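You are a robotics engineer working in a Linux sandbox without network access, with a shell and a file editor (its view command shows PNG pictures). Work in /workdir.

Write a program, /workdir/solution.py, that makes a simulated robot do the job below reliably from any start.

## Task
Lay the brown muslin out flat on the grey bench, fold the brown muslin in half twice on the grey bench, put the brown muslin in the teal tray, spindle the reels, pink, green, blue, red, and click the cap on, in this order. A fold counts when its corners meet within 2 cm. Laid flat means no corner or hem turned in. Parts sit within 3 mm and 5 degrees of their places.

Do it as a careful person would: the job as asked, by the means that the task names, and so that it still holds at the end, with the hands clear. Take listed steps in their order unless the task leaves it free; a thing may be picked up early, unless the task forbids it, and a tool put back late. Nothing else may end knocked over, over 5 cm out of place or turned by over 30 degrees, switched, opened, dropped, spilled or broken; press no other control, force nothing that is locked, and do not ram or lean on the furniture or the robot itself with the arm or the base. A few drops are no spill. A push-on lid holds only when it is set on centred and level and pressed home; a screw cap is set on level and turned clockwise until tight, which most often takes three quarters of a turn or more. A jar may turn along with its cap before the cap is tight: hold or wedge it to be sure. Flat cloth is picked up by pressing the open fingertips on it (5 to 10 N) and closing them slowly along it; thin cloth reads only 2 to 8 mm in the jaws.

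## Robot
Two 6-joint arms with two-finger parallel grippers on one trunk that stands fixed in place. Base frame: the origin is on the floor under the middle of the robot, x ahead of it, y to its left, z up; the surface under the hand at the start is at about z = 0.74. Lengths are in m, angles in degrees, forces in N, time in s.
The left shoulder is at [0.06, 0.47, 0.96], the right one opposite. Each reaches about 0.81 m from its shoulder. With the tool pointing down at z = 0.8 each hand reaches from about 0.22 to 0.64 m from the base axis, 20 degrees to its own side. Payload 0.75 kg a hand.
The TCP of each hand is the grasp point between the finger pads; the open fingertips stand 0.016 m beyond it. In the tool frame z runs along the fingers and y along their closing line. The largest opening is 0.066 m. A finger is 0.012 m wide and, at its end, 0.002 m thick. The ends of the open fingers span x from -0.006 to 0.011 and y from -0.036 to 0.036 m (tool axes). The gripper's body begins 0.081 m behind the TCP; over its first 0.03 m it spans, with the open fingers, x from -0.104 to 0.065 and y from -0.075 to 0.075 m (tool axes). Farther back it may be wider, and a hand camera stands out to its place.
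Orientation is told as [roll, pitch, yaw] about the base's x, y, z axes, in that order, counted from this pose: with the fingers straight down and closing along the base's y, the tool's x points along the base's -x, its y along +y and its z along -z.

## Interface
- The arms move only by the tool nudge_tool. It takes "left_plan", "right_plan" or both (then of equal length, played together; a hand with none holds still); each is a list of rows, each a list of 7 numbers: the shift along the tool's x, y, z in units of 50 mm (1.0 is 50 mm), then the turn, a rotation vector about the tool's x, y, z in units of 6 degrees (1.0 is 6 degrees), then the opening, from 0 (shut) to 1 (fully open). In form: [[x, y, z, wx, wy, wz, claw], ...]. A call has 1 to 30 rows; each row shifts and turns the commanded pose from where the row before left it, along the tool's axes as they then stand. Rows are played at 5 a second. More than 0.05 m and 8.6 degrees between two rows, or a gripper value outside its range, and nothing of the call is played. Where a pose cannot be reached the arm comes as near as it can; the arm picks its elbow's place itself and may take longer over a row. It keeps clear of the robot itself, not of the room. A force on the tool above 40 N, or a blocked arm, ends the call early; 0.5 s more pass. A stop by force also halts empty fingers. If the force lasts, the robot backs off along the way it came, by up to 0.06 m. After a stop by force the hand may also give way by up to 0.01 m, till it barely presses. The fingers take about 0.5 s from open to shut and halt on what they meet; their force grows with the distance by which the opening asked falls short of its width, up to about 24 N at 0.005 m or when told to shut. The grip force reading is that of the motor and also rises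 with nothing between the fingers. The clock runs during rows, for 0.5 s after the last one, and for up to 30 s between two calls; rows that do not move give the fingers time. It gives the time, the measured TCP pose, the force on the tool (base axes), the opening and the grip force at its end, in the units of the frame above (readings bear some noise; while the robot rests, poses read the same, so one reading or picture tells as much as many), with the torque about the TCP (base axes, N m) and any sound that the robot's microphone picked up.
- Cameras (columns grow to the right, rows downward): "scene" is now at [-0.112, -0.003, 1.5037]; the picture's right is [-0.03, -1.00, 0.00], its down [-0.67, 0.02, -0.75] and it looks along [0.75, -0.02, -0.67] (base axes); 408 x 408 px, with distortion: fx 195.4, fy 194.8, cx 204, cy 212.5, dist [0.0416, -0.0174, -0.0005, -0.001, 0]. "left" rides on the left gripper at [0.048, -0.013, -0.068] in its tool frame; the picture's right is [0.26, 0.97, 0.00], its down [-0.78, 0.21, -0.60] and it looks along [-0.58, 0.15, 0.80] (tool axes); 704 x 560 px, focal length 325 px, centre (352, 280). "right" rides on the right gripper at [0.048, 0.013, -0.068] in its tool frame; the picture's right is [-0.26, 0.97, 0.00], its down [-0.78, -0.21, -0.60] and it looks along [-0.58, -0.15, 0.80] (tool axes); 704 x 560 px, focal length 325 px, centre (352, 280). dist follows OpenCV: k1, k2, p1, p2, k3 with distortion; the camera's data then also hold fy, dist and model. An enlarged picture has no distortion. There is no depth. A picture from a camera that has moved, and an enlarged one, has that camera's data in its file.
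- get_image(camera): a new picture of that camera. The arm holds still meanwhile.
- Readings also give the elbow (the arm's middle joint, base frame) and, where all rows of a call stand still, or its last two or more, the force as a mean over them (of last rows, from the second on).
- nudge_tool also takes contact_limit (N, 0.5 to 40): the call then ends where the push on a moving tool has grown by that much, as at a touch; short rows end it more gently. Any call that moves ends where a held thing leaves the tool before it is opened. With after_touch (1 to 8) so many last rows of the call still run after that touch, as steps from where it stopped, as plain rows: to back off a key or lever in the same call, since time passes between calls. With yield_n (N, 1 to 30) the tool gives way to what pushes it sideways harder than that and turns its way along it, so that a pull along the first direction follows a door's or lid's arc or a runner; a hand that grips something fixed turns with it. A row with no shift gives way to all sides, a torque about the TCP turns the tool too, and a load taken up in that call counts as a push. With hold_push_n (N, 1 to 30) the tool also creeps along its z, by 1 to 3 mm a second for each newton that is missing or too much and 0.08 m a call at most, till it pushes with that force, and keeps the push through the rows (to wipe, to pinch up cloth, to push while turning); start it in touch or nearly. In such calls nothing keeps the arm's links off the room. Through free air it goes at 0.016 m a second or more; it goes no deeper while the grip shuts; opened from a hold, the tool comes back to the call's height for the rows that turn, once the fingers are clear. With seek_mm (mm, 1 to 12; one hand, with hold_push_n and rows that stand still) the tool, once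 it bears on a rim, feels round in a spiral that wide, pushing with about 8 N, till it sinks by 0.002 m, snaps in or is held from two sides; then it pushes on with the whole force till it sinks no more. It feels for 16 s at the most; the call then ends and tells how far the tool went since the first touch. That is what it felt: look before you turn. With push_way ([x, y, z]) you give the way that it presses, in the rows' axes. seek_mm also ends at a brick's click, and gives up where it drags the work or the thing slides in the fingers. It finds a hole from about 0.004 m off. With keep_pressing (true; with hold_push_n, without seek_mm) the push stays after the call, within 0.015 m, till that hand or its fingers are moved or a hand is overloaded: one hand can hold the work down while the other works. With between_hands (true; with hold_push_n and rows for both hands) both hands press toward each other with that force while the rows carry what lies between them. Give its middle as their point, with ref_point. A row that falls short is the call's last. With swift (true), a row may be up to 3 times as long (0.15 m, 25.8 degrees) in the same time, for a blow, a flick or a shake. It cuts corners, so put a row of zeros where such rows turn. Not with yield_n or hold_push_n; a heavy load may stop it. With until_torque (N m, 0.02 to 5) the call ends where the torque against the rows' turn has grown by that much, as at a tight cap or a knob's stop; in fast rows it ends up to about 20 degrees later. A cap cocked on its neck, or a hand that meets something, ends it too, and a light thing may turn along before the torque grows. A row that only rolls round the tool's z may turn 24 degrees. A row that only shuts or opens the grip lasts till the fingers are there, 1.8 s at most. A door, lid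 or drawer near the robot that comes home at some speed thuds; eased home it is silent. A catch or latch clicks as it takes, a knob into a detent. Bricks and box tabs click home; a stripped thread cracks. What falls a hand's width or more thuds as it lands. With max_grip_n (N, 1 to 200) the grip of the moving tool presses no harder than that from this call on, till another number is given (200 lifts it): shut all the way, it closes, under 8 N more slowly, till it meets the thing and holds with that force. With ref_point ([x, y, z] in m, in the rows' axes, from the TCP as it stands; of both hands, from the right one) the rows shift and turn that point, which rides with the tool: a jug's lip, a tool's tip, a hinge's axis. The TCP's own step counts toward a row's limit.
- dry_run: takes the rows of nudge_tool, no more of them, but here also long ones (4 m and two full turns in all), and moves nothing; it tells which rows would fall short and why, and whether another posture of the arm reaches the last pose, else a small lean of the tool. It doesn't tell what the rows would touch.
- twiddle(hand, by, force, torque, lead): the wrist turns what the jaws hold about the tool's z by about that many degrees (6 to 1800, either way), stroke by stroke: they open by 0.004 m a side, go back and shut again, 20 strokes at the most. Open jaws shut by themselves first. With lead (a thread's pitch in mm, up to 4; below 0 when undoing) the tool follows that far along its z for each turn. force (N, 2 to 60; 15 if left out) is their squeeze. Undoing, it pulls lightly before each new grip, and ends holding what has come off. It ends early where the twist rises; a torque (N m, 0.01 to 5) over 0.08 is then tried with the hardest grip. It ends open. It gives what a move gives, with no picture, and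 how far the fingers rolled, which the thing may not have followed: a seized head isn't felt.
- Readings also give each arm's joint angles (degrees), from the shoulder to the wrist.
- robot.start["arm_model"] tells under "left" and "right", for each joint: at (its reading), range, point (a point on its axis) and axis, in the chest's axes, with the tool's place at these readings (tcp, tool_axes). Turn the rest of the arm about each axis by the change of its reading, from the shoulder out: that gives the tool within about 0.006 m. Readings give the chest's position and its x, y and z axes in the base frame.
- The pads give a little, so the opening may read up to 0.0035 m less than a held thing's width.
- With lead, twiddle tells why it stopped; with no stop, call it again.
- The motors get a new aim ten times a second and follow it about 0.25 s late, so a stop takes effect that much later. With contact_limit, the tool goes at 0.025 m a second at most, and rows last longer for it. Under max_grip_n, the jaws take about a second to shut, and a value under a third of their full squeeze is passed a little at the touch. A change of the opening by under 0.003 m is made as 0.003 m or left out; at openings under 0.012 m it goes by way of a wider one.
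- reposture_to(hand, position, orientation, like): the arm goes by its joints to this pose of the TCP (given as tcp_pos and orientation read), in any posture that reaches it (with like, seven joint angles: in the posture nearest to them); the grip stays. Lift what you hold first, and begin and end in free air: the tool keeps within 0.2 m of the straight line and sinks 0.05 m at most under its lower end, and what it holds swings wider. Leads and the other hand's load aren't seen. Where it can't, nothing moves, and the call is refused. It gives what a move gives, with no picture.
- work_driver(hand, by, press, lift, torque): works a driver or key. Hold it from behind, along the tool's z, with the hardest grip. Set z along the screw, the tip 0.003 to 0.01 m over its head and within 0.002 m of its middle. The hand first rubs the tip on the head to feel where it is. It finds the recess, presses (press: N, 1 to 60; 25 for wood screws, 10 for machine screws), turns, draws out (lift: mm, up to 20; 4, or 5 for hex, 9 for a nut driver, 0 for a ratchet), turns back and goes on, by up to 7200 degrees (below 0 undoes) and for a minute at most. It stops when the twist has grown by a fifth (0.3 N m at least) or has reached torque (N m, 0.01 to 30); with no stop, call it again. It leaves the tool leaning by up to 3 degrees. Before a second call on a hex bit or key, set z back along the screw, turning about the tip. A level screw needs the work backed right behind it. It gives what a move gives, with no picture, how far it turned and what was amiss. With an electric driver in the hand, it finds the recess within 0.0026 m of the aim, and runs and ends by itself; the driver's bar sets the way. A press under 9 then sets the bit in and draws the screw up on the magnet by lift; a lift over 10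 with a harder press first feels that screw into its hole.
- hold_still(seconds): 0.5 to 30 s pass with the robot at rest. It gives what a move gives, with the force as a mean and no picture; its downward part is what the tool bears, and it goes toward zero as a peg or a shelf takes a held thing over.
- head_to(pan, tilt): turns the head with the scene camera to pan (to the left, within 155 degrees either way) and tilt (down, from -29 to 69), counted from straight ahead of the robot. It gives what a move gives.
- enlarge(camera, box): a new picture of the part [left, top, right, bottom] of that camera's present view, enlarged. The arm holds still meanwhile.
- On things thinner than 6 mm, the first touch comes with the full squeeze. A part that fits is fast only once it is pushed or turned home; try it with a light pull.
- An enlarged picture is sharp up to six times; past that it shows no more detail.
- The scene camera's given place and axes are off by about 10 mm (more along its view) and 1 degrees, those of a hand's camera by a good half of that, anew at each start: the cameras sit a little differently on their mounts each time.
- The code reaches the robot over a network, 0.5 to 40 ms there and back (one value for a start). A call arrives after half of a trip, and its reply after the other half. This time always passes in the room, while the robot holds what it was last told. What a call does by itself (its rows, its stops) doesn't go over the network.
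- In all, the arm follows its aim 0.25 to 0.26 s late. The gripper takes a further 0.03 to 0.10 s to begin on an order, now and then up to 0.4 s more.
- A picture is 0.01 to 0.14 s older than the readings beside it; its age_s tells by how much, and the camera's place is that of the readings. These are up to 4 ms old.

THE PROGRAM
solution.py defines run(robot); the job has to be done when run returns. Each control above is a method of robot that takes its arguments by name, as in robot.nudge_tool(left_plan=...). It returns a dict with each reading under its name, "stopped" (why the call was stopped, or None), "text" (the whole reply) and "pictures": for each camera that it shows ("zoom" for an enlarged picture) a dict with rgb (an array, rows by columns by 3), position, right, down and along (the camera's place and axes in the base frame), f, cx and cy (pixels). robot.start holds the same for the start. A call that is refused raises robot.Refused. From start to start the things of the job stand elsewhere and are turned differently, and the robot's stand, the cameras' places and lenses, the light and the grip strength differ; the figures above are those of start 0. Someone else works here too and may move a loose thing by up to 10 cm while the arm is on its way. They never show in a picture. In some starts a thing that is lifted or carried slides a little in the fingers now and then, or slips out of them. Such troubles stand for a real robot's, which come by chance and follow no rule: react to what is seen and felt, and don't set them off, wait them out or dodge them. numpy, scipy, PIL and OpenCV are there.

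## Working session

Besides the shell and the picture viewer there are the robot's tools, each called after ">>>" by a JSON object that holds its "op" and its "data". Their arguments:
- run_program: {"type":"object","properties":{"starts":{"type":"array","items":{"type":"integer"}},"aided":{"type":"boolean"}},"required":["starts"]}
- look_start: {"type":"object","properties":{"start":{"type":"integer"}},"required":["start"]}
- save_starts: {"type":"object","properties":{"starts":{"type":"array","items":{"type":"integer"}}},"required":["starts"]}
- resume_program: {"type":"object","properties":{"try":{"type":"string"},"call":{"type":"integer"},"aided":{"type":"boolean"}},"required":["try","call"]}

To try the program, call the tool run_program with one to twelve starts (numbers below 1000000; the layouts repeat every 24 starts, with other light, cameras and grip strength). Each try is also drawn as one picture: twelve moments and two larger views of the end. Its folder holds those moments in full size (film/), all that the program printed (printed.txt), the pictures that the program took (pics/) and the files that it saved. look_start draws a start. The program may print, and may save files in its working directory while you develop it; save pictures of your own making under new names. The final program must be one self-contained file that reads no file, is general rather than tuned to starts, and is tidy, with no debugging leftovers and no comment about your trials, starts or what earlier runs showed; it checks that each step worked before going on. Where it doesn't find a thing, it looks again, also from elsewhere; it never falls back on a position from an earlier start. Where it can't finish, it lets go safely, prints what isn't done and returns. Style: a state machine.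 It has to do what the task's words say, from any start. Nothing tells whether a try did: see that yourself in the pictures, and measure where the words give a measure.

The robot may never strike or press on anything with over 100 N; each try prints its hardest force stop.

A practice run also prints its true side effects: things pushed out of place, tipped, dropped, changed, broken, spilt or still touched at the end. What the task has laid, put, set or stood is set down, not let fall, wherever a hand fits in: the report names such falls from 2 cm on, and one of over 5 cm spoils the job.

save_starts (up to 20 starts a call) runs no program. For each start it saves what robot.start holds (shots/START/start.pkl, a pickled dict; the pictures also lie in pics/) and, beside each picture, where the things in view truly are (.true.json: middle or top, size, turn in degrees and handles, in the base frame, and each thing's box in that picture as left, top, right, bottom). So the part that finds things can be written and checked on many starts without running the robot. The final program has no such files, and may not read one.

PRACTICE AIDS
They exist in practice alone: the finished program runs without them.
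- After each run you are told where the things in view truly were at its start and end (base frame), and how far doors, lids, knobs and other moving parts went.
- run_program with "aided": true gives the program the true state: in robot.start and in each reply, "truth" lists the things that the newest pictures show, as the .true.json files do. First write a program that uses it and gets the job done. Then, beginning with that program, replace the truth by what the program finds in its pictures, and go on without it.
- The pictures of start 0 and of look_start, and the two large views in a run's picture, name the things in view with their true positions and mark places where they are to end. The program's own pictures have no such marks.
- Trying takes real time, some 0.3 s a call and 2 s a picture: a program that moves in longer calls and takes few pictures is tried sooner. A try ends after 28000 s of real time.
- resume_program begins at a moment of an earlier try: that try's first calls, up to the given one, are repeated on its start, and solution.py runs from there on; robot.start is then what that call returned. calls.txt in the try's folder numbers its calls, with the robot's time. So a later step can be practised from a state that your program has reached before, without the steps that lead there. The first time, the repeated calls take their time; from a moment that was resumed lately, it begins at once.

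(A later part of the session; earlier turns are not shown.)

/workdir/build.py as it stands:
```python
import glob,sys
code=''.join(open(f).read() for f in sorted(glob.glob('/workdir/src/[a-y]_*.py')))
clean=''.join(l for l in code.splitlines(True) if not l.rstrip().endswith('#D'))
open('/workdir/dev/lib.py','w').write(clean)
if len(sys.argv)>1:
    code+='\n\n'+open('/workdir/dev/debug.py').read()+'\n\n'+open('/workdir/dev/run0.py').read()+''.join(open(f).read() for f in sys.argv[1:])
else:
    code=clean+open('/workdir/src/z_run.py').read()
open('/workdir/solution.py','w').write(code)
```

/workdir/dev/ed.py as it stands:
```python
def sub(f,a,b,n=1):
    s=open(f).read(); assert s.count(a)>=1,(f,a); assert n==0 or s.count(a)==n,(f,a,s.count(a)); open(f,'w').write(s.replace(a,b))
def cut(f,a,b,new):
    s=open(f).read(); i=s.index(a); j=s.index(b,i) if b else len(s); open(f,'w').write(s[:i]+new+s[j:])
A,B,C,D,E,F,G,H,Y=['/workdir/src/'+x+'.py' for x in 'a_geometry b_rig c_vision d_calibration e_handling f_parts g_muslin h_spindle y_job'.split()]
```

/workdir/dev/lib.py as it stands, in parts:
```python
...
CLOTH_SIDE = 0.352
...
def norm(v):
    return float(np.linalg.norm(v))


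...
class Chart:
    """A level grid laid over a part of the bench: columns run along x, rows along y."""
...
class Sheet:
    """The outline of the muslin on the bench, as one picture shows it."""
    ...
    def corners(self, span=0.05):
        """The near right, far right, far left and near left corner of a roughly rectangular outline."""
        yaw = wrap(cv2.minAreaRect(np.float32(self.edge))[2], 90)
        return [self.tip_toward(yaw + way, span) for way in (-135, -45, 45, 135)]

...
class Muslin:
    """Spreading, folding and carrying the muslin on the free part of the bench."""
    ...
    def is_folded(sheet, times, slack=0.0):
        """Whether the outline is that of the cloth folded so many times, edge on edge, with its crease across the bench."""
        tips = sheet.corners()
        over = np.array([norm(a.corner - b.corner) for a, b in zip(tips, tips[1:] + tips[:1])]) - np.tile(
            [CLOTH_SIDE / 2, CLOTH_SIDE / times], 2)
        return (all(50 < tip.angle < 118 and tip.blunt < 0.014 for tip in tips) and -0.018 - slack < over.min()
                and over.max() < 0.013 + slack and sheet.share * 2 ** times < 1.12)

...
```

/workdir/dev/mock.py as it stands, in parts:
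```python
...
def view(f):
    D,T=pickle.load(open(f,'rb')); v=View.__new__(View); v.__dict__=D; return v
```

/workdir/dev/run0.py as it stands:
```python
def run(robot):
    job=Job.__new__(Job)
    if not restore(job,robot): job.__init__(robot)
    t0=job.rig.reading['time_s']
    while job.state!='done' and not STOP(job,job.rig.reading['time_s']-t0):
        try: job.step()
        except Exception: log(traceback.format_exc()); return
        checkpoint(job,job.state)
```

View /workdir/view/a.png

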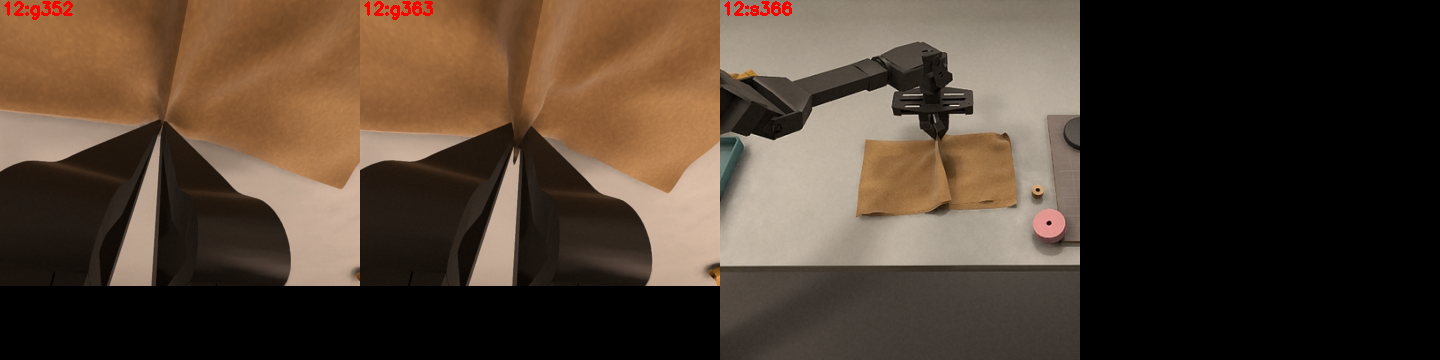

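```bash
cd /workdir; export OMP_NUM_THREADS=1; cat > /tmp/sq2.py <<'EOF'
exec(open('/workdir/dev/mock.py').read())
import re
R='/workdir/runs/'; out=[]; seen=set()
for d in sorted(glob.glob(R+'1[5-8][0-9]_start*')):
    if not os.path.exists(d+'/log.txt'): continue
    L=open(d+'/log.txt').read().splitlines()
    for i,l in enumerate(L):
        if l.startswith('   laid') and not any('checkpoint' in x and ' stow ' in x for x in L[max(i-16,0):i]) and not any('closed' in x or 'corners' in x for x in L[max(i-6,0):i]):
            js=[j for j in range(i+1,min(i+5,len(L)-1)) if re.match(r's\d+ share',L[j])]
            if not js or 'true' not in L[js[0]+1]: continue
            j=js[0]; c=np.array(eval(L[j+1].split('true')[1].split('open')[0]))
            try: sh=Sheet(view(d+'/'+L[j].split()[0]+'.pkl'),Chart((0.2,-0.45),(0.95,0.7),0.0015),c[:,:2].mean(0)+0.08,0.004)
            except Exception as e: continue
            if not 0.2<sh.share<0.33: continue
            t=sh.corners(); s3=max(norm(a-b) for a in c for b in c); s2=max(norm((a-b)[:2]) for a in c for b in c)
            over=np.array([norm(a.corner-b.corner) for a,b in zip(t,t[1:]+t[:1])])-CLOTH_SIDE/2
            log=lambda *a:None
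            ok=Muslin.is_folded(sh,2)
            out.append((s3,f"{d[-11:]} 3d {s3*1000:.0f} 2d {s2*1000:.0f} ok{int(ok)} share {sh.share*4:.2f} over {np.round(over*1000).astype(int).tolist()} a{[round(x.angle) for x in t]} c{[round(x.crooked*1000,1) for x in t]} b{t[0].blunt*1000:.1f}"))
for o in sorted(out):
    if o[0]<0.075: print(o[1])
EOF
python /tmp/sq2.py 2>&1 | grep -v "^   folded"
```

```text
172_start47 3d 8 2d 8 ok1 share 1.06 over [6, 0, 8, 1] a[91, 91, 88, 89] c[np.float64(0.6), np.float64(0.7), np.float64(0.5), np.float64(0.6)] b2.8
172_start28 3d 9 2d 8 ok1 share 1.03 over [5, -16, 1, 1] a[94, 89, 114, 91] c[np.float64(0.7), np.float64(0.8), np.float64(1.9), np.float64(0.9)] b3.6
175_start36 3d 9 2d 9 ok1 share 1.06 over [8, -1, 9, 4] a[90, 88, 88, 87] c[np.float64(0.6), np.float64(0.7), np.float64(0.9), np.float64(0.7)] b3.4
175_start31 3d 12 2d 10 ok1 share 1.06 over [4, 0, 8, 4] a[93, 87, 90, 88] c[np.float64(0.6), np.float64(0.6), np.float64(0.9), np.float64(1.8)] b0.0
175_start30 3d 12 2d 7 ok1 share 1.05 over [7, -2, 9, 0] a[94, 86, 90, 88] c[np.float64(1.0), np.float64(0.6), np.float64(0.7), np.float64(0.7)] b0.0
175_start40 3d 12 2d 9 ok1 share 1.06 over [7, -1, 6, 2] a[90, 91, 90, 90] c[np.float64(0.6), np.float64(0.6), np.float64(0.6), np.float64(0.7)] b3.0
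180_start35 3d 12 2d 7 ok1 share 1.07 over [6, -1, 9, 7] a[91, 90, 90, 85] c[np.float64(1.0), np.float64(0.5), np.float64(0.7), np.float64(0.6)] b4.7
172_start29 3d 13 2d 5 ok1 share 1.06 over [5, 0, 7, 3] a[91, 90, 91, 89] c[np.float64(0.6), np.float64(0.6), np.float64(0.7), np.float64(0.8)] b3.7
155_start10 3d 13 2d 13 ok1 share 1.06 over [5, -4, 8, 4] a[90, 96, 90, 89] c[np.float64(0.7), np.float64(1.0), np.float64(1.2), np.float64(1.0)] b4.4
172_start26 3d 14 2d 14 ok1 share 1.06 over [6, -15, 4, 12] a[83, 92, 113, 93] c[np.float64(1.5), np.float64(0.9), np.float64(2.0), np.float64(1.9)] b6.7
/155_start7 3d 14 2d 8 ok1 share 1.07 over [8, -3, 6, 5] a[90, 91, 93, 89] c[np.float64(0.1), np.float64(1.0), np.float64(0.9), np.float64(0.8)] b5.4
180_start31 3d 15 2d 11 ok1 share 1.06 over [4, 0, 7, 2] a[92, 91, 91, 89] c[np.float64(0.9), np.float64(0.6), np.float64(0.6), np.float64(0.7)] b3.2
172_start32 3d 17 2d 10 ok1 share 1.06 over [4, -2, 7, 2] a[92, 93, 90, 91] c[np.float64(1.0), np.float64(1.1), np.float64(0.7), np.float64(1.0)] b0.0
175_start25 3d 18 2d 12 ok1 share 1.07 over [5, -3, 11, 5] a[93, 92, 92, 86] c[np.float64(1.4), np.float64(1.0), np.float64(0.8), np.float64(1.4)] b0.0
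175_start44 3d 20 2d 20 ok0 share 1.08 over [19, -9, 4, 1] a[89, 92, 99, 96] c[np.float64(3.3), np.float64(1.3), np.float64(1.9), np.float64(0.8)] b9.5
170_start12 3d 21 2d 18 ok1 share 1.00 over [1, -7, -3, -9] a[95, 92, 92, 102] c[np.float64(1.0), np.float64(1.4), np.float64(1.0), np.float64(2.1)] b2.2
172_start45 3d 21 2d 21 ok0 share 1.07 over [15, -3, 5, 0] a[98, 88, 90, 93] c[np.float64(5.3), np.float64(0.6), np.float64(0.7), np.float64(1.5)] b7.1
172_start27 3d 22 2d 15 ok1 share 1.05 over [4, -2, 7, -1] a[95, 91, 91, 88] c[np.float64(1.0), np.float64(0.6), np.float64(0.7), np.float64(0.7)] b0.0
155_start19 3d 23 2d 22 ok0 share 1.07 over [2, -3, 0, 13] a[92, 97, 90, 97] c[np.float64(3.6), np.float64(0.7), np.float64(1.1), np.float64(1.3)] b6.6
174_start12 3d 27 2d 26 ok1 share 1.04 over [2, -11, 1, -6] a[105, 105, 91, 106] c[np.float64(4.3), np.float64(1.0), np.float64(0.9), np.float64(4.8)] b5.6
170_start12 3d 39 2d 39 ok0 share 1.07 over [4, -5, 2, -15] a[138, 98, 91, 93] c[np.float64(4.0), np.float64(2.5), np.float64(0.9), np.float64(0.9)] b0.0
180_start29 3d 47 2d 46 ok0 share 1.13 over [1, -4, 3, 24] a[115, 93, 91, 92] c[np.float64(3.5), np.float64(0.8), np.float64(0.6), np.float64(1.0)] b3.3
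172_start33 3d 47 2d 47 ok0 share 1.12 over [22, -6, 3, -26] a[129, 101, 90, 94] c[np.float64(2.1), np.float64(1.4), np.float64(1.3), np.float64(1.6)] b0.0
172_start28 3d 48 2d 48 ok0 share 1.10 over [-6, -3, -5, 19] a[117, 88, 95, 100] c[np.float64(3.9), np.float64(1.2), np.float64(1.2), np.float64(4.4)] b0.0
179_start12 3d 57 2d 56 ok0 share 1.13 over [-19, 2, -20, 38] a[113, 92, 111, 99] c[np.float64(5.5), np.float64(0.6), np.float64(4.1), np.float64(1.6)] b0.0
171_start12 3d 60 2d 60 ok0 share 1.15 over [25, -6, -10, -24] a[140, 95, 111, 94] c[np.float64(5.9), np.float64(1.8), np.float64(2.6), np.float64(0.8)] b0.0
155_start20 3d 72 2d 71 ok0 share 1.20 over [35, -7, -5, -20] a[129, 99, 87, 99] c[np.float64(4.6), np.float64(0.9), np.float64(2.3), np.float64(1.5)] b0.0
171_start12 3d 72 2d 72 ok0 share 1.20 over [26, -7, -6, -22] a[128, 102, 107, 97] c[np.float64(5.9), np.float64(1.7), np.float64(0.2), np.float64(0.9)] b0.0
```

```bash
cd /workdir && cat src/y_job.py && grep -n "FANNED_CORNER" src/*.py
```

```text
# ---------------------------------------------------------------- the job

class Job:
    """The state machine. Each state does or checks one step, and names the state that follows."""

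    # State: how often it may be entered, the state that follows trouble in it, and the first step that is not done in it.
    STATES = {"survey": (3, "survey", 0), "move_tray_aside": (50, "move_tray_aside", 0), "spread": (30, "spread", 0),
              "fold_once": (12, "spread", 1), "fold_twice": (12, "spread", 1), "fetch_tray": (30, "fetch_tray", 2),
              "stow": (12, "check_tray", 2), "check_tray": (16, "check_tray", 2), "move_tray_back": (6, "move_tray_back", 3),
              "find_spindle": (4, "find_spindle", 4), "thread_reel": (24, "check_reel", 4), "check_reel": (30, "check_reel", 4),
              "put_cap_on": (14, "check_cap", 5), "check_cap": (18, "check_cap", 5)}
    STEPS = ("laying the muslin flat", "folding it twice", "putting it in the tray", "putting the tray back",
             "spindling the reels", "clicking the cap on")
    LATEST = (760, 860, 920, 950, 1100, 1130)     # the robot's time after which each step is given up

    def __init__(self, robot):
        self.rig = Rig(robot)
        self.state, self.visits = "survey", dict.fromkeys(self.STATES, 0)
        self.muslin = self.spindle = self.tray = self.tray_home = None
        self.trouble, self.taken_off, self.stow_tries = None, False, 0

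    def step(self):
        state = self.state
        most, fallback, phase = self.STATES[state]
        self.visits[state] += 1
        if self.visits[state] > most or self.rig.reading["time_s"] > self.LATEST[phase]:
            self.give_up()
            return
        try:
            self.state = getattr(self, state)()
        except Trouble as trouble:
            log('TROUBLE', state, trouble)  #D
            self.state, self.trouble = fallback, trouble
            self.let_go()

    def let_go(self):
        """Set down what the hands hold and take them away, as far as that can be done."""
        phase = self.STATES[self.state][2]
        actions = [] if self.muslin is None else [self.muslin.put_down] if phase < 4 else [self.spindle.put_away]
        for action in actions + [lambda: withdraw(self.rig)]:
            with contextlib.suppress(Trouble):
                action()

    def give_up(self):
        self.let_go()
        print(f"Gave up in '{self.state}' ({self.trouble}). Not done:", "; ".join(self.STEPS[self.STATES[self.state][2]:]))
        self.state = "done"

    # -- getting ready

    def survey(self):
        rig = self.rig
        rig.call("head_to", pan=0, tilt=48)
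        rig.move(PARKED, opening={h: FULL_OPENING for h in HANDS})
        rig.scene = View(rig.call("get_image", camera="scene")["pictures"]["scene"])
        survey = Survey(rig)
        survey.take_pictures()
        agreement = survey.solve()
        if min(agreement.values()) < 0.55:
            for errors in (rig.scene_error, *(arm.errors for arm in rig.arms.values())):
                errors[:] = 0.0
            raise Trouble("the cameras do not agree")
        log(agreement, survey.board, survey.tray, survey.bench)  #D
        rig.scene = rig.scene.moved(rig.scene.place + rig.scene_error[:3], turn(rig.scene_error[3:]) @ rig.scene.axes)
        rig.board = self.board = survey.board  #D
        front, right = survey.bench[0], survey.board[1] + 0.17
        self.spindle = Spindle(rig, survey.board, front, guess_spindle(survey.shots[1]["view"], survey.board),
                               {name: hole - UP * REEL_HEIGHT / 2 for name, hole in survey.holes.items()})
        self.muslin = Muslin(rig, front, right, self.spindle.posts())
        return "move_tray_aside"

    def tray_is_at(self, place):
        zone = at_height([[0.2, -0.1], [0.2, 0.75], [0.75, 0.2]], BENCH_Z)
        self.tray = find_tray(self.rig.scene_view(zone))
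        log('  tray', f3(self.tray), 'true', f3(gauge(self, TRUTH['teal tray']['centre'])) if TRUTH else '')  #D
        return norm((self.tray - place)[:2]) < 0.012 and abs(self.tray[2] - place[2]) < 6

    def move_tray_aside(self):
        """The tray stands where the muslin is to lie, so it is slid out of the way for a while."""
        aside = np.array([self.muslin.front + 0.135, self.muslin.right + 0.67, 0.0])
        if self.tray_is_at(aside):
            return "spread"
        tray, rest, sheet = self.tray, aside[1] - self.tray[1], self.muslin.see()
        if np.abs((sheet.edge - tray[:2]) @ turn(UP * np.radians(tray[2]))[:2, :2]).max(1).min() < TRAY_SIZE / 2 + 0.006 \
                and not self.taken_off:
            self.muslin.take_off(sheet, tray)
            self.taken_off = True
            return "move_tray_aside"
        self.taken_off = False
        slide_tray(self.rig, tray, [np.array([aside[0], tray[1] + share * rest, turned * tray[2]])
                                    for share, turned in ((0.12, 0.5), (0.33, 0.0), (1.0, 0.0))])
        self.tray_home = tray if self.tray_home is None else self.tray_home
        return "move_tray_aside"

    # -- the muslin

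    def spread(self):
        sheet = self.muslin.see()
        if self.muslin.lies_ready(sheet):
            self.muslin.moves.clear()
            return "fold_once"
        self.trouble = "the muslin does not lie flat"
        self.muslin.open_further(sheet)
        return "move_tray_aside"

    def fold_once(self):
        sheet = self.muslin.see()
        if not self.muslin.lies_ready(sheet):
            raise Trouble("the muslin no longer lies flat")
        self.muslin.fold_once(sheet)
        return "fold_twice"

    def fold_twice(self):
        sheet = self.muslin.see()
        if not self.muslin.is_folded(sheet, 1):
            raise Trouble("the corners of the first fold do not meet")
        self.muslin.fold_twice(sheet)
        self.stow_tries = 0
        return "fetch_tray"

    def fetch_tray(self):
        """Slide the tray up to the folded square, corner to corner."""
        sheet, right = self.muslin.see(), self.muslin.right
        open_corner, _, closed_corner, _ = sheet.corners()
        x, y = closed_corner.corner + TRAY_SIZE / 2 + 0.016
        beside = np.array([min(x, TRAY_WITHIN_REACH), y, 0.0])
        if (not self.muslin.is_folded(sheet, 2) or open_corner.crooked > FANNED_CORNER or self.stow_tries == 3
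                or x > TRAY_WITHIN_REACH + 0.07 or y > right + 0.4):
            self.trouble = "the muslin does not lie folded twice, ready for the tray"
            return "move_tray_aside"
        if self.tray_is_at(beside):
            return "stow"
        approach = [np.array([self.tray[0], right + 0.4, 0.0]), beside + (0.0, 0.03, 0.0)] if self.tray[1] > right + 0.42 else []
        slide_tray(self.rig, self.tray, approach + [beside])
        return "fetch_tray"

    def stow(self):
        self.stow_tries += 1
        self.muslin.lay_in_tray(self.muslin.see(), self.tray)
        return "check_tray"

    def check_tray(self):
        self.tray_is_at(self.tray)
        try:
            sheet = self.muslin.see_in_tray(self.tray)
        except Trouble:
            return "fetch_tray"
        if self.muslin.is_folded(sheet, 2, slack=0.008):
            return "move_tray_back"
        self.trouble = "the muslin does not lie folded in the tray"
        return "move_tray_aside"

    def move_tray_back(self):
        if self.tray_is_at(self.tray_home):
            log('home', f3(tcorners(self.rig)) if TRUTH else '')  #D
            return "find_spindle"
        slide_tray(self.rig, self.tray, [self.tray_home])
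        return "move_tray_back"

    # -- the reels and the cap

    def next_reel(self):
        return list(REEL_RADIUS)[len(self.spindle.threaded)]

    def find_spindle(self):
        self.spindle.see_tip()
        return "thread_reel"

    def thread_reel(self):
        if not self.spindle.pick_up(self.next_reel()):
            self.spindle.set_down()
            return "thread_reel"
        self.spindle.thread()
        return "check_reel"

    def check_reel(self):
        name = self.next_reel()
        if self.spindle.top_reel(self.spindle.see_tip(), len(self.spindle.threaded) + 1) is not None:
            self.spindle.threaded.append(name)
            self.spindle.places.pop(name, None)
        return "put_cap_on" if len(self.spindle.threaded) == len(REEL_RADIUS) else "thread_reel"

    def put_cap_on(self):
        self.spindle.see_tip(CAP_TURN)
        if not self.spindle.pick_up("cap"):
            self.spindle.set_down()
            return "put_cap_on"
        self.spindle.click_on()
        return "check_cap"

    def check_cap(self):
        gap = self.spindle.cap_gap()
        if gap is None:
            return "put_cap_on"
        if gap > 0.003:
            self.trouble = "the cap is not home"
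            self.spindle.press_cap(gap)
            return "check_cap"
        park(self.rig)
        return "done"
src/g_muslin.py:38:FANNED_CORNER = 0.0038  # hems that are more crooked than that at the square's open corner do not lie on each other
src/y_job.py:129:        if (not self.muslin.is_folded(sheet, 2) or open_corner.crooked > FANNED_CORNER or self.stow_tries == 3
```

```bash
cd /workdir && export OMP_NUM_THREADS=1 && python - <<'EOF'
exec(open('/workdir/dev/ed.py').read())
sub(Y,'''    LATEST = (760, 860, 920, 950, 1100, 1130)     # the robot's time after which each step is given up
''','''    SPREADING_LIMIT = 740     # the robot's time after which the muslin is spread no further
    TIME_LIMIT = 1080         # and that after which no step is begun
''')
sub(Y,'''        if self.visits[state] > most or self.rig.reading["time_s"] > self.LATEST[phase]:''',
'''        if self.visits[state] > most or self.rig.reading["time_s"] > (self.TIME_LIMIT if phase else self.SPREADING_LIMIT):''')
EOF
python build.py && python dev/names.py; wc solution.py; grep -n "log(\|TRUTH\|#D\|f3(\|gauge\|open(" solution.py | head; python -c "import solution"
```

```text
  2526  16098 135655 solution.py
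542:    image = np.log(view.rgb.astype(np.float32) + 15) if image is None else image[..., None]
573:    levels = np.log(view.rgb.astype(np.float32) + 15)
1202:                finds.append((abs(np.log(share)) + 3 * norm(spot - near), centre, spot))
1365:    def lies_open(tip):
1378:        return (self.lies_open(left) and self.lies_open(right) and sheet.edge[:, 0].min() <= self.front + 0.003
```

```bash
cd /workdir && cat src/g_muslin.py | grep -v "#D" | sed -n 1,420p
```

```text
# ---------------------------------------------------------------- the muslin

# The open fingers of a grip stand on both sides of a tip ("across"), on the cloth ("on"), or just inside a straight "edge".
Grip = namedtuple("Grip", "kind target spot axes opening")

PINCH_OPENING, NARROW_PINCH, PINCH_PRESS = 0.042, 0.026, 6.0
BITE = 0.017            # a corner sticks out that far beyond a grip across it
EDGE_INSET = 0.012      # a grip at an edge lies that far inside it
TOP_INSET = 0.025       # and that far where it is to take the top layer alone
FLAP = 0.06             # a pinch leaves a kink, so it keeps that far from the corners
CLOSE_SPAN = 0.152      # between the fingertips, when they hold the second crease
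CLOSE_LEAN = 24.0       # the right hand then leans that far, to leave room for the left
STRIP_WITHIN_REACH = 0.267      # the least x at which the right hand so reaches the hems
SQUARE_WITHIN_REACH = 0.03      # the most y of the second crease's middle at which the right hand reaches it
TOP_PINCHES = 0.042, 0.035, 0.029       # openings of pinches that are to leave the lower layer lying
TWO_LAYERS = 0.002              # the most that they read in the jaws
FOUR_LAYERS = 0.0024, 0.007     # the least and the most that they read
CROSSWISE = 0.005               # from here on, a fold holds the jaws apart
PLEAT_PULL = 0.05       # the crease is drawn that far along the bench to raise a pleat
PLEAT_TAKE_UP = 0.034   # a pleat that stands at the middle of the hems shortens them by at least that much
PLEAT_OFF_MIDDLE = 0.006        # and shifts their middle by no more than that
# Opening and height of fingers that close in on a pleat.
PLEAT_FUNNEL = ((0.05, 0.024), (0.034, 0.021), (0.022, 0.017), (0.015, 0.013))
# Distance still to go and height of a hand that lays a hanging cloth out behind it, in cloth lengths.
LAY_ROUTE = ((1.15, 1.06), (1.15, 0.92), (0.8, 0.85), (0.57, 0.64), (0.36, 0.43), (0.18, 0.22), (0.06, 0.1), (0.0, 0.055))
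# Share of the way and height of a hand that trails a hanging cloth out.
TRAIL_ROUTE = ((0.0, 0.46), (0.15, 0.42), (0.4, 0.33), (0.65, 0.24), (0.85, 0.17), (1.0, 0.11))
# Distance from the bench's front edge, height and tilt of hands that lay the cloth out toward that edge, its flap beyond it.
FLAT_ROUTE = ((0.32, 0.31, 0), (0.32, 0.27, 0), (0.21, 0.25, 0), (0.14, 0.19, -5), (0.07, 0.125, -15), (0.01, 0.08, -25),
              (-0.025, 0.055, -30), (-0.025, 0.018, -30))
# Distance from the bench's front edge and height of hands that hang the cloth before that edge and draw it up over it.
OPEN_DRAPE = ((0.07, 0.33), (0.02, 0.35), (-0.05, 0.35)), ((-0.05, 0.2), (0.05, 0.18), (0.14, 0.135), (0.24, 0.07), (0.3, 0.03), (0.325, 0.014))
FOLDED_DRAPE = ((0.07, 0.21), (-0.04, 0.21), (-0.04, 0.1)), ((0.03, 0.085), (0.1, 0.05), (0.155, 0.025), (0.175, 0.01))
# The same for the twice folded cloth, with the tilt of the right hand.
SQUARE_DRAPE = ((-0.035, 0.2, 0), (-0.035, 0.1, 0)), ((0.03, 0.088, 0), (0.1, 0.05, -12), (0.155, 0.025, -25), (0.182, 0.012, -25))
FANNED_CORNER = 0.0038  # hems that are more crooked than that at the square's open corner do not lie on each other
# Distance along the tray's diagonal from its middle, and height of the hand that draws the square in over its rim.
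TRAY_ROUTE = ((-0.1, 0.054), (-0.03, 0.047), (0.03, 0.038), (0.08, 0.026), (0.12, 0.016))


def bench_pose(spot, axes, rise=0.0):
    """The pose with the fingertips that far above the spot."""
    return tip_pose(at_height(spot, BENCH_Z + 0.002 + rise + FINGERTIP_HALF_WIDTH * abs(axes[2, 0])), axes)


def tilted(axes, degrees):
    """The axes turned so that the fingers point that much farther ahead of the robot."""
    return turn([0.0, -np.radians(degrees), 0.0]) @ axes


def hover_pose(grip):
    """The pose from which the hand's camera sees the spot of the grip."""
    return bench_pose(grip.spot - 0.04 * grip.axes[:2, 2], grip.axes, 0.05)


class Muslin:
    """Spreading, folding and carrying the muslin on the free part of the bench."""

    def __init__(self, rig, front, right, posts):
        self.rig, self.front, self.right, self.posts = rig, front, right, posts
        self.place = np.array([front + 0.032, max(right + 0.02, -0.04)])    # of the near right corner, laid flat
        self.near = np.array([front + 0.2, right + 0.15])
        self.chance = np.random.default_rng(0)
        self.moves = []         # what has been tried since the cloth was last opened up or lay flat

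    # -- looking

    def see(self):
        """The cloth on the free part of the bench, or else anywhere on it."""
        chart, sheet = Chart((self.front - 0.002, -0.45), (0.95, self.right + 0.75), 0.0015), None
        for size, least in (((0.46, 0.6), 0.004), ((0.46, 1.3), 0.002)):
            view = self.rig.scene_view(at_height(rectangle((self.front + 0.21, self.right + 0.2), size, 0.0), BENCH_Z))
            with contextlib.suppress(Trouble):
                sheet = Sheet(view, chart, self.near, least)
            if sheet and view.sees(at_height(sheet.edge, BENCH_Z), 5).all():
                break
        if sheet is None:
            raise Trouble("the muslin is not in sight")
        self.near = sheet.middle
        return sheet

    def see_close(self, hand, spot, radius=0.075):
        low = np.maximum(spot - radius, [self.front, -np.inf])
        view = self.rig.look(hand)
        return Sheet(view, Chart(low, spot + radius, radius / 110), spot, 0.0006)

    @staticmethod
    def lies_open(tip):
        """Whether a corner is square and whole, rather than turned in. A near one looks blunter where it curls up."""
        return abs(tip.angle - 90) < 9 and tip.crooked < 0.007 and tip.blunt < (0.015 if tip.inward[0] > 0 else 0.0125)

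    def is_flat(self, sheet):
        tips = sheet.corners(0.15)
        sides = [norm(a.corner - b.corner) for a, b in zip(tips, tips[1:] + tips[:1])]
        return all(map(self.lies_open, tips)) and min(sides) > CLOTH_SIDE - 0.018 and sheet.share > 0.95

    def is_flat_but_near(self, sheet):
        """Whether the cloth lies flat as far as it lies on the bench, but hangs over its edge."""
        _, right, left, _ = sheet.corners(0.12)
        hem, reach = left.corner - right.corner, (left.corner[0] + right.corner[0]) / 2 - self.front
        return (self.lies_open(left) and self.lies_open(right) and sheet.edge[:, 0].min() <= self.front + 0.003
                and norm(hem) > CLOTH_SIDE - 0.017 and abs(heading(hem) - 90) < 12 and sheet.share > 0.96 * min(reach / CLOTH_SIDE, 1.0)
                and 0.22 < min(left.corner[0], right.corner[0]) - self.front < CLOTH_SIDE + 0.012)

    @staticmethod
    def is_strip(sheet):
        """Whether the cloth lies folded once, if not well or with a pleat across it."""
        near_right, far_right, far_left, near_left = (tip.corner for tip in sheet.corners())
        return (0.37 < sheet.share < 0.58 and norm(far_left - far_right) > 0.26 and abs(heading(far_left - far_right) - 90) < 25
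                and max(abs(norm(end) - CLOTH_SIDE / 2) for end in (far_left - near_left, far_right - near_right)) < 0.025)

    def see_in_tray(self, tray):
        corners = rectangle(tray[:2], np.full(2, TRAY_SIZE - 0.008), tray[2])
        view = self.rig.scene_view(at_height(corners, BENCH_Z), 0.02)
        sheet = Sheet(view, Chart(corners.min(0), corners.max(0), 0.001), tray, 0.004, TRAY_FLOOR)
        return sheet

    @staticmethod
    def is_folded(sheet, times, slack=0.0):
        """Whether the outline is that of the cloth folded so many times, edge on edge, with its crease across the bench."""
        tips = sheet.corners()
        over = np.array([norm(a.corner - b.corner) for a, b in zip(tips, tips[1:] + tips[:1])]) - np.tile(
            [CLOTH_SIDE / 2, CLOTH_SIDE / times], 2)
        return (all(50 < tip.angle < 118 and tip.blunt < 0.014 for tip in tips) and -0.018 - slack < over.min()
                and over.max() < 0.013 + slack and sheet.share * 2 ** times < 1.12)

    def lies_ready(self, sheet):
        """Whether the cloth lies flat, and where both hands can fold it."""
        return self.is_flat(sheet) and sheet.edge[:, 0].min() > self.front + 0.003 and all(self.side_grips(sheet).values())

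    # -- taking hold

    def fits(self, hand, spot, axes, opening):
        fingers, pose = spot + np.outer((1, -1), opening / 2 * axes[:2, 1]), bench_pose(spot, axes)
        return (fingers[:, 0].min() > self.front + 0.002 and fingers[:, 1].min() > self.right - 0.065
                and platform_gap(pose) > 0.004 and all(clearance(hand, pose, width, self.posts) > 0.006 for width in (opening, opening / 2, 0)))

    def plan_grip(self, hand, sheet, target, yaw=None):
        """The cost of the best way for that hand to pinch the cloth at the target, and that grip; or None."""
        arm, options = self.rig.arms[hand], []
        wanted = arm.heading_to(target) if yaw is None else yaw
        for turned in range(-60, 61, 15):
            spot = sheet.pinch_spot(target, wanted + turned, PINCH_OPENING)
            axes = None if spot is None else arm.level_grip(at_height(spot, BENCH_Z), wanted + turned)
            if axes is not None and self.fits(hand, spot, axes, PINCH_OPENING):
                options.append((abs(turned) / (100 if yaw is None else 30) + 100 * norm(spot - target) + (lean_of(axes) / 25) ** 2,
                                Grip("on", target, spot, axes, PINCH_OPENING)))
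        return min(options, key=lambda option: option[0], default=None)

    @staticmethod
    def straddles(sheet, tip, yaw):
        """Spots and openings for a grip across the tip, the best first."""
        ways = ((sheet.straddle_spot(tip, yaw, opening, share * BITE), opening)
                for share in (1.0, 0.85, 0.7) for opening in (0.064, 0.054))
        return ((spot, opening) for spot, opening in ways if spot is not None)

    def plan_tip(self, hand, sheet, tip):
        """Like plan_grip, for a grip across the tip or else as near to it as can be."""
        arm, options = self.rig.arms[hand], [self.plan_grip(hand, sheet, tip.point)]
        for turned in range(-110, 111, 10):
            yaw = arm.heading_to(tip.point) + turned
            askew = abs(wrap(yaw - heading(tip.inward), 180))
            for rank, (spot, opening) in enumerate(self.straddles(sheet, tip, yaw) if askew < 35 else ()):
                axes = arm.level_grip(at_height(spot, BENCH_Z), yaw)
                if axes is not None and self.fits(hand, spot, axes, opening):
                    options.append((askew / 40 + abs(turned) / 150 + rank / 5 + (lean_of(axes) / 25) ** 2,
                                    Grip("across", tip.point, spot, axes, opening)))
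                    break
        return min(filter(None, options), key=lambda option: option[0], default=None)

    def edge_grip(self, hand, point, inward, yaw, inset=EDGE_INSET):
        """The grip just inside that point of an edge, or None."""
        spot = point + inset * inward
        axes = self.rig.arms[hand].level_grip(at_height(spot, BENCH_Z), yaw)
        if axes is None or not self.fits(hand, spot, axes, PINCH_OPENING):
            return None
        return Grip("edge", point, spot, axes, PINCH_OPENING)

    def side_grips(self, sheet, along=None, inset=EDGE_INSET):
        """The grips on the left and the right hem, that far from the near corners or else in the middle."""
        near_right, far_right, far_left, near_left = sheet.corners()
        if along is None:
            points = {"left": (near_left.corner + far_left.corner) / 2, "right": (near_right.corner + far_right.corner) / 2}
        else:
            points = {"left": sheet.beside(near_left.index, -along), "right": sheet.beside(near_right.index, along)}
        return {h: self.edge_grip(h, points[h], inward, heading(inward), inset)
                for h in HANDS for inward in [unit(points[OTHER[h]] - points[h])]}

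    def hover(self, grips):
        travel(self.rig, {h: hover_pose(g) for h, g in grips.items()}, 0.86, opening={h: FULL_OPENING for h in grips}, step=0.045)

    def aim(self, hand, grip):
        """The grip as the hand's own camera sees it from just above."""
        sheet = self.see_close(hand, grip.spot)
        if grip.kind == "edge":
            shift = sheet.edge_shift(grip.target, unit(grip.spot - grip.target), 0.0, 0.024)
            return grip._replace(target=grip.target + shift, spot=grip.spot + shift)
        tips = [tip for tip in sheet.tips(0.024) if grip.kind == "across" and norm(tip.point - grip.target) < 0.03]
        for tip in sorted(tips, key=lambda tip: norm(tip.point - grip.target)):
            for spot, opening in self.straddles(sheet, tip, yaw_of(grip.axes)):
                if self.fits(hand, spot, grip.axes, opening):
                    return grip._replace(target=tip.point, spot=spot, opening=opening)
        for opening in (PINCH_OPENING, NARROW_PINCH):
            spot = sheet.pinch_spot(grip.spot, yaw_of(grip.axes), opening)
            if spot is not None and norm(spot - grip.spot) < 0.035 and self.fits(hand, spot, grip.axes, opening):
                return grip._replace(kind="on", spot=spot, opening=opening)
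        raise Trouble("the muslin is not where it was seen")

    def holds(self, hand):
        return self.rig.jaws[hand] == 0 and self.rig.opening(hand) > 0.0002

    def pinch(self, hand, grip, press):
        """From just above, press the open fingertips down and shut them slowly; tells whether they caught the cloth."""
        rig = self.rig
        down = bench_pose(grip.spot, grip.axes, grip.opening / 2 * abs(grip.axes[2, 1]))
        rig.move({hand: (down[0] + 0.015 * UP, grip.axes)}, within=0.002, opening={hand: grip.opening})
        if norm(rig.pose(hand)[0] - down[0]) > 0.025:
            raise Trouble("a hand did not get down to the muslin")
        rig.follow({hand: [down, rig.arms[hand].pressing_pose(*down, -0.7 * press * UP)]}, step=0.008, pressing=True)
        rig.set_jaws({hand: grip.opening}, rows=2, **pushing_down(rig, hand, press))
        for _ in range(4):
            if not rig.set_jaws({hand: 0.0}, rows=max(1 + int(rig.jaws[hand] / 0.007), 6), **pushing_down(rig, hand, press)):
                break
            rig.jaws[hand], rig.aim[hand] = rig.opening(hand), read_pose(rig.reading, hand)
        rig.follow({hand: [bench_pose(grip.spot, grip.axes, rise) for rise in (0.0, 0.015)]}, step=0.012)
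        if not self.holds(hand):
            rig.move({hand: hover_pose(grip)}, opening={hand: FULL_OPENING})
        return self.holds(hand)

    def take(self, hand, grip):
        """Aim from above and take the cloth; gives the grip as it was made."""
        for _ in range(3):
            grip = self.aim(hand, grip)
            if self.pinch(hand, grip, PINCH_PRESS - (grip.kind == "across")):
                return grip
        raise Trouble("the fingers did not catch the muslin")

    def pinch_again(self, hand, grip):
        """Open the fingers and pinch harder at the same spot, to take the lower layer too."""
        self.rig.move({hand: bench_pose(grip.spot, grip.axes, 0.003)}, step=0.012)
        self.rig.set_jaws({hand: 0.02}, rows=2)
        self.rig.move({hand: bench_pose(grip.spot, grip.axes, 0.02)}, step=0.012)
        if not self.pinch(hand, grip, PINCH_PRESS + 3.0):
            raise Trouble("the fingers did not catch the muslin")

    # -- carrying

    def carry(self, routes, step=0.03, within=None):
        """Take the cloth through waypoints (tip, axes), the hands leaning as far as their arms need."""
        rig = self.rig
        poses = {h: [reachable_pose(rig, h, tip, axes) for tip, axes in route] for h, route in routes.items()}
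        stopped = rig.follow(poses, step=step) or rig.correct({h: route[-1] for h, route in poses.items()}, within)
        if stopped or not all(self.holds(hand) for hand in routes):
            raise Trouble("the muslin slipped out of the fingers")

    def glide(self, goals, step=0.035):
        """Carry the cloth straight to each hand's (tip, axes)."""
        rig, routes = self.rig, {}
        shares = np.linspace(0, 1, 2 + int(max(norm(tip - rig.tip(h)) for h, (tip, _) in goals.items()) / 0.07))[1:]
        for hand, (tip, axes) in goals.items():
            here, now, last = rig.tip(hand), rig.pose(hand)[1], reachable_pose(rig, hand, tip, axes)[1]
            routes[hand] = [(here + t * (tip - here), now @ turn(t * rotvec_of(now.T @ last))) for t in shares]
        self.carry(routes, step)

    def stretch(self, most):
        """Move the hands apart until the cloth holds them back; tells how far apart they keep it taut."""
        rig, gain = self.rig, 0.016
        while True:
            apart = rig.tip("left") - rig.tip("right")
            if norm(apart) > most - 0.008:
                return min(norm(apart), most)
            self.carry({h: [(rig.tip(h) + SIDE[h] * 0.008 * unit(apart), rig.pose(h)[1])] for h in HANDS})
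            gain, last = norm(rig.tip("left") - rig.tip("right")) - norm(apart), gain
            if gain + last < 0.0225:
                return norm(apart) - 0.004

    def let_go(self, hands, opening=0.04, rows=2):
        """Open the hands where they are and lift them off."""
        rig = self.rig
        rig.set_jaws({h: opening for h in hands}, rows)
        rig.follow({h: [reachable_pose(rig, h, rig.tip(h) + 0.05 * UP, rig.pose(h)[1])] for h in hands}, step=0.02)

    def release(self, hands, opening=0.04, rows=2):
        self.let_go(hands, opening, rows)
        park(self.rig, hands)

    def put_down(self):
        """Bring whatever the hands still hold of the cloth well onto the free part of the bench, and let go."""
        rig = self.rig
        holding = [h for h in HANDS if rig.jaws[h] == 0]
        with contextlib.suppress(Trouble):
            park(rig, [OTHER[h] for h in holding if OTHER[h] not in holding])
        if any(rig.tip(h)[2] > BENCH_Z + 0.03 or rig.tip(h)[0] < self.front for h in holding):
            middle = np.mean([rig.tip(h)[:2] for h in holding], 0)
            inward = np.clip(middle, self.place + (0.1, 0.08), self.place + (0.16, 0.2)) - middle
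            routes = {}
            for hand in holding:
                tip, axes = rig.tip(hand), rig.pose(hand)[1] if len(holding) == 2 else pointing(yaw_of(rig.pose(hand)[1]))
                routes[hand] = [reachable_pose(rig, hand, at_height(tip[:2] + shift, z), axes) for shift, z in (
                    (inward / 2, max(tip[2], BENCH_Z + 0.3)), (inward, max(tip[2], BENCH_Z + 0.3)), (inward + (0.05, 0.0), BENCH_Z + 0.03))]
            rig.follow(routes)
        if holding:
            self.release(holding)

    # -- spreading

    def open_further(self, sheet):
        """One step toward flat: lay the cloth flat if its near hem lies open, lay it out by any hem that shows, or open it up.

        A move that has not helped is not repeated for ever. A corner that is turned in opens only when the cloth is turned over."""
        near_right, far_right, far_left, near_left = sheet.corners()
        hem, moves = near_left.corner - near_right.corner, self.moves
        hem_lies_open = (norm(hem) > CLOTH_SIDE - 0.02 and abs(heading(hem) - 90) < 30
                         and max(corner_doubt(near_left), corner_doubt(near_right)) < 2.5)
        corner_turned_in = moves[-1:] not in ([], ["hem"], ["open"]) and sheet.share > 0.96 and not self.is_flat(sheet)
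        middle = (far_left.corner[1] + far_right.corner[1]) / 2
        if self.is_flat_but_near(sheet) and middle < self.place[1] + CLOTH_SIDE / 2 + 0.015 and moves[-2:] != ["slide"] * 2:
            moves.append("slide")
            self.slide(sheet, middle)
        elif self.is_strip(sheet) and moves.count("unfold") < 2 and all(self.side_grips(sheet, FLAP, TOP_INSET).values()):
            moves.append("unfold")
            self.lay_flat(self.take_top_layer(self.side_grips(sheet, FLAP, TOP_INSET)), CLOTH_SIDE - 2 * TOP_INSET)
        elif (hem_lies_open and sheet.share > 0.6 and not corner_turned_in and moves[-2:] != ["flat"] * 2 and moves.count("flat") < 5
              and all(self.side_grips(sheet, FLAP).values())):
            moves.append("flat")
            grips = self.take_both(self.side_grips(sheet, FLAP))
            self.lay_flat(grips, norm(grips["left"].spot - grips["right"].spot))
        elif sheet.share > 0.55 and moves.count("hem") < 3 and (grips := self.plan_hem(sheet)):
            moves.append("hem")
            self.take_both(grips)
            self.lay_by_hem(sheet)
        elif choice := self.choose_top_layer(sheet) or self.choose_tip(sheet, sheet.tips(), ["left"]):
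            moves[:] = ["open"]
            self.open_up(sheet, self.take_one(*choice))
        else:
            self.fetch(sheet)

    def choose_top_layer(self, sheet):
        """The left hand and its pinch on the top layer of a cloth that still lies folded twice, or None."""
        if self.moves or not self.is_folded(sheet, 2, slack=0.02):
            return None
        plan = self.plan_grip("left", sheet, sheet.corners()[0].corner + (0.045, 0.035))
        return plan and ("left", plan[1])

    def choose_tip(self, sheet, tips, hands):
        """A hand and its grip at whichever of the tips looks most like a corner, or None."""
        choices = [(plan[0] / 3 + corner_doubt(tip) / 2 - 25 * norm(tip.point - sheet.middle) + self.chance.random(), hand, plan[1])
                   for tip in tips for hand in hands for plan in [self.plan_tip(hand, sheet, tip)] if plan]
        return min(choices, key=lambda choice: choice[0])[1:] if choices else None

    def take_one(self, hand, grip):
        if grip is None:
            raise Trouble("the muslin is out of reach")
        other = self.rig.pose(OTHER[hand])
        if min(hands_apart({hand: pose, OTHER[hand]: other}) for pose in (hover_pose(grip), bench_pose(grip.spot, grip.axes))) < 0.01:
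            raise Trouble("the other hand is in the way")
        self.hover({hand: grip})
        return self.take(hand, grip)

    def trail(self, hand, sheet, grip, first, last):
        """Hang the cloth up by the hand that holds it, and trail it out between two places, the gripped tip ahead."""
        ahead = self.rig.arms[hand].heading_to((first + last) / 2)
        yaw = yaw_of(grip.axes) + heading(first - last) - heading(grip.spot - grip.target)
        axes = pointing(ahead + np.clip(wrap(yaw - ahead), -100, 100))
        route = [(at_height(first + t * (last - first), BENCH_Z + up), axes) for t, up in TRAIL_ROUTE]
        self.glide({hand: (at_height((self.rig.tip(hand)[:2] + sheet.middle) / 2, BENCH_Z + 0.22), pointing(ahead))})
        self.glide({hand: route[0]})
        self.carry({hand: route[1:]}, step=0.025)

    def lay_down(self, hand):
        self.glide({hand: (at_height(self.rig.tip(hand), BENCH_Z + 0.03), pointing(yaw_of(self.rig.pose(hand)[1])))})
        self.release([hand])

    def fetch(self, sheet):
        """Lift the cloth with whichever hand reaches it, and lay it on the free part of the bench."""
        choice = self.choose_tip(sheet, sheet.tips(), HANDS)
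        if choice is None:
            plans = [(*plan, hand) for hand in HANDS for point in sheet.edge[::25] for plan in [self.plan_grip(hand, sheet, point)] if plan]
            choice = min(plans, key=lambda plan: plan[0] + self.chance.random())[:0:-1] if plans else ("left", None)
        grip = self.take_one(*choice)
        self.trail(choice[0], sheet, grip, *np.array([[self.front + 0.08, self.right + 0.09], [self.front + 0.26, self.right + 0.1]]))
        self.lay_down(choice[0])

    def take_crosswise(self, sheet, grip):
        """Trail the cloth out from the left hand. It then ends in a corner, and the right hand takes the far hem beside that."""
        first, last = np.array([self.front + 0.1, self.right + 0.05]), np.array([self.front + 0.21, self.right + 0.47])
        for _ in range(3):
            self.trail("left", sheet, grip, first, last)
            sheet = self.see()
            end = sheet.tip_toward(heading(first - last))
            hem = sheet.beside(end.index, 0.1) - sheet.beside(end.index, 0.04)
            plan = (self.plan_grip("right", sheet, sheet.beside(end.index, 0.075), heading(hem) - 90)
                    or self.plan_grip("right", sheet, sheet.beside(end.index, -FLAP)))
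            if plan and norm(end.point - last) > 0.3:
                self.take_one("right", plan[1])
                return
            self.lay_down("left")
            sheet = self.see()
            grip = self.take_one(*self.choose_tip(sheet, [sheet.tip_toward(heading(first - last))], ["left"]) or ("left", None))
        raise Trouble("the muslin does not trail out")

    def open_up(self, sheet, grip):
        """Lay the cloth out as a triangle; the left hand then changes over to the hem that juts out of it.

        The right hand keeps its corner hanging free, since it would stay creased if it were folded under."""
        rig = self.rig
        self.take_crosswise(sheet, grip)
        apart = np.clip(norm(rig.tip("left") - rig.tip("right")) - 0.02, 0.22, 0.38)
        axes = {h: pointing(-SIDE[h] * 35) for h in HANDS}
        self.glide({h: (np.array([self.front + 0.08, self.right + 0.22 + SIDE[h] * apart / 2, BENCH_Z + 0.3]), axes[h])
                    for h in HANDS})
        apart = self.stretch(0.43)
        lowest = {"left": 0.0, "right": FLAP + 0.02}
        routes = {h: [(np.array([self.front + 0.31 - 0.25 * back, self.right + 0.04 + apart * (h == "left"),
                                 BENCH_Z + max(0.25 * up, lowest[h])]), axes[h]) for back, up in LAY_ROUTE] for h in HANDS}
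        self.glide({h: route[0] for h, route in routes.items()})
        self.carry({h: route[1:] for h, route in routes.items()}, step=0.022)
        self.release(["left"])
```

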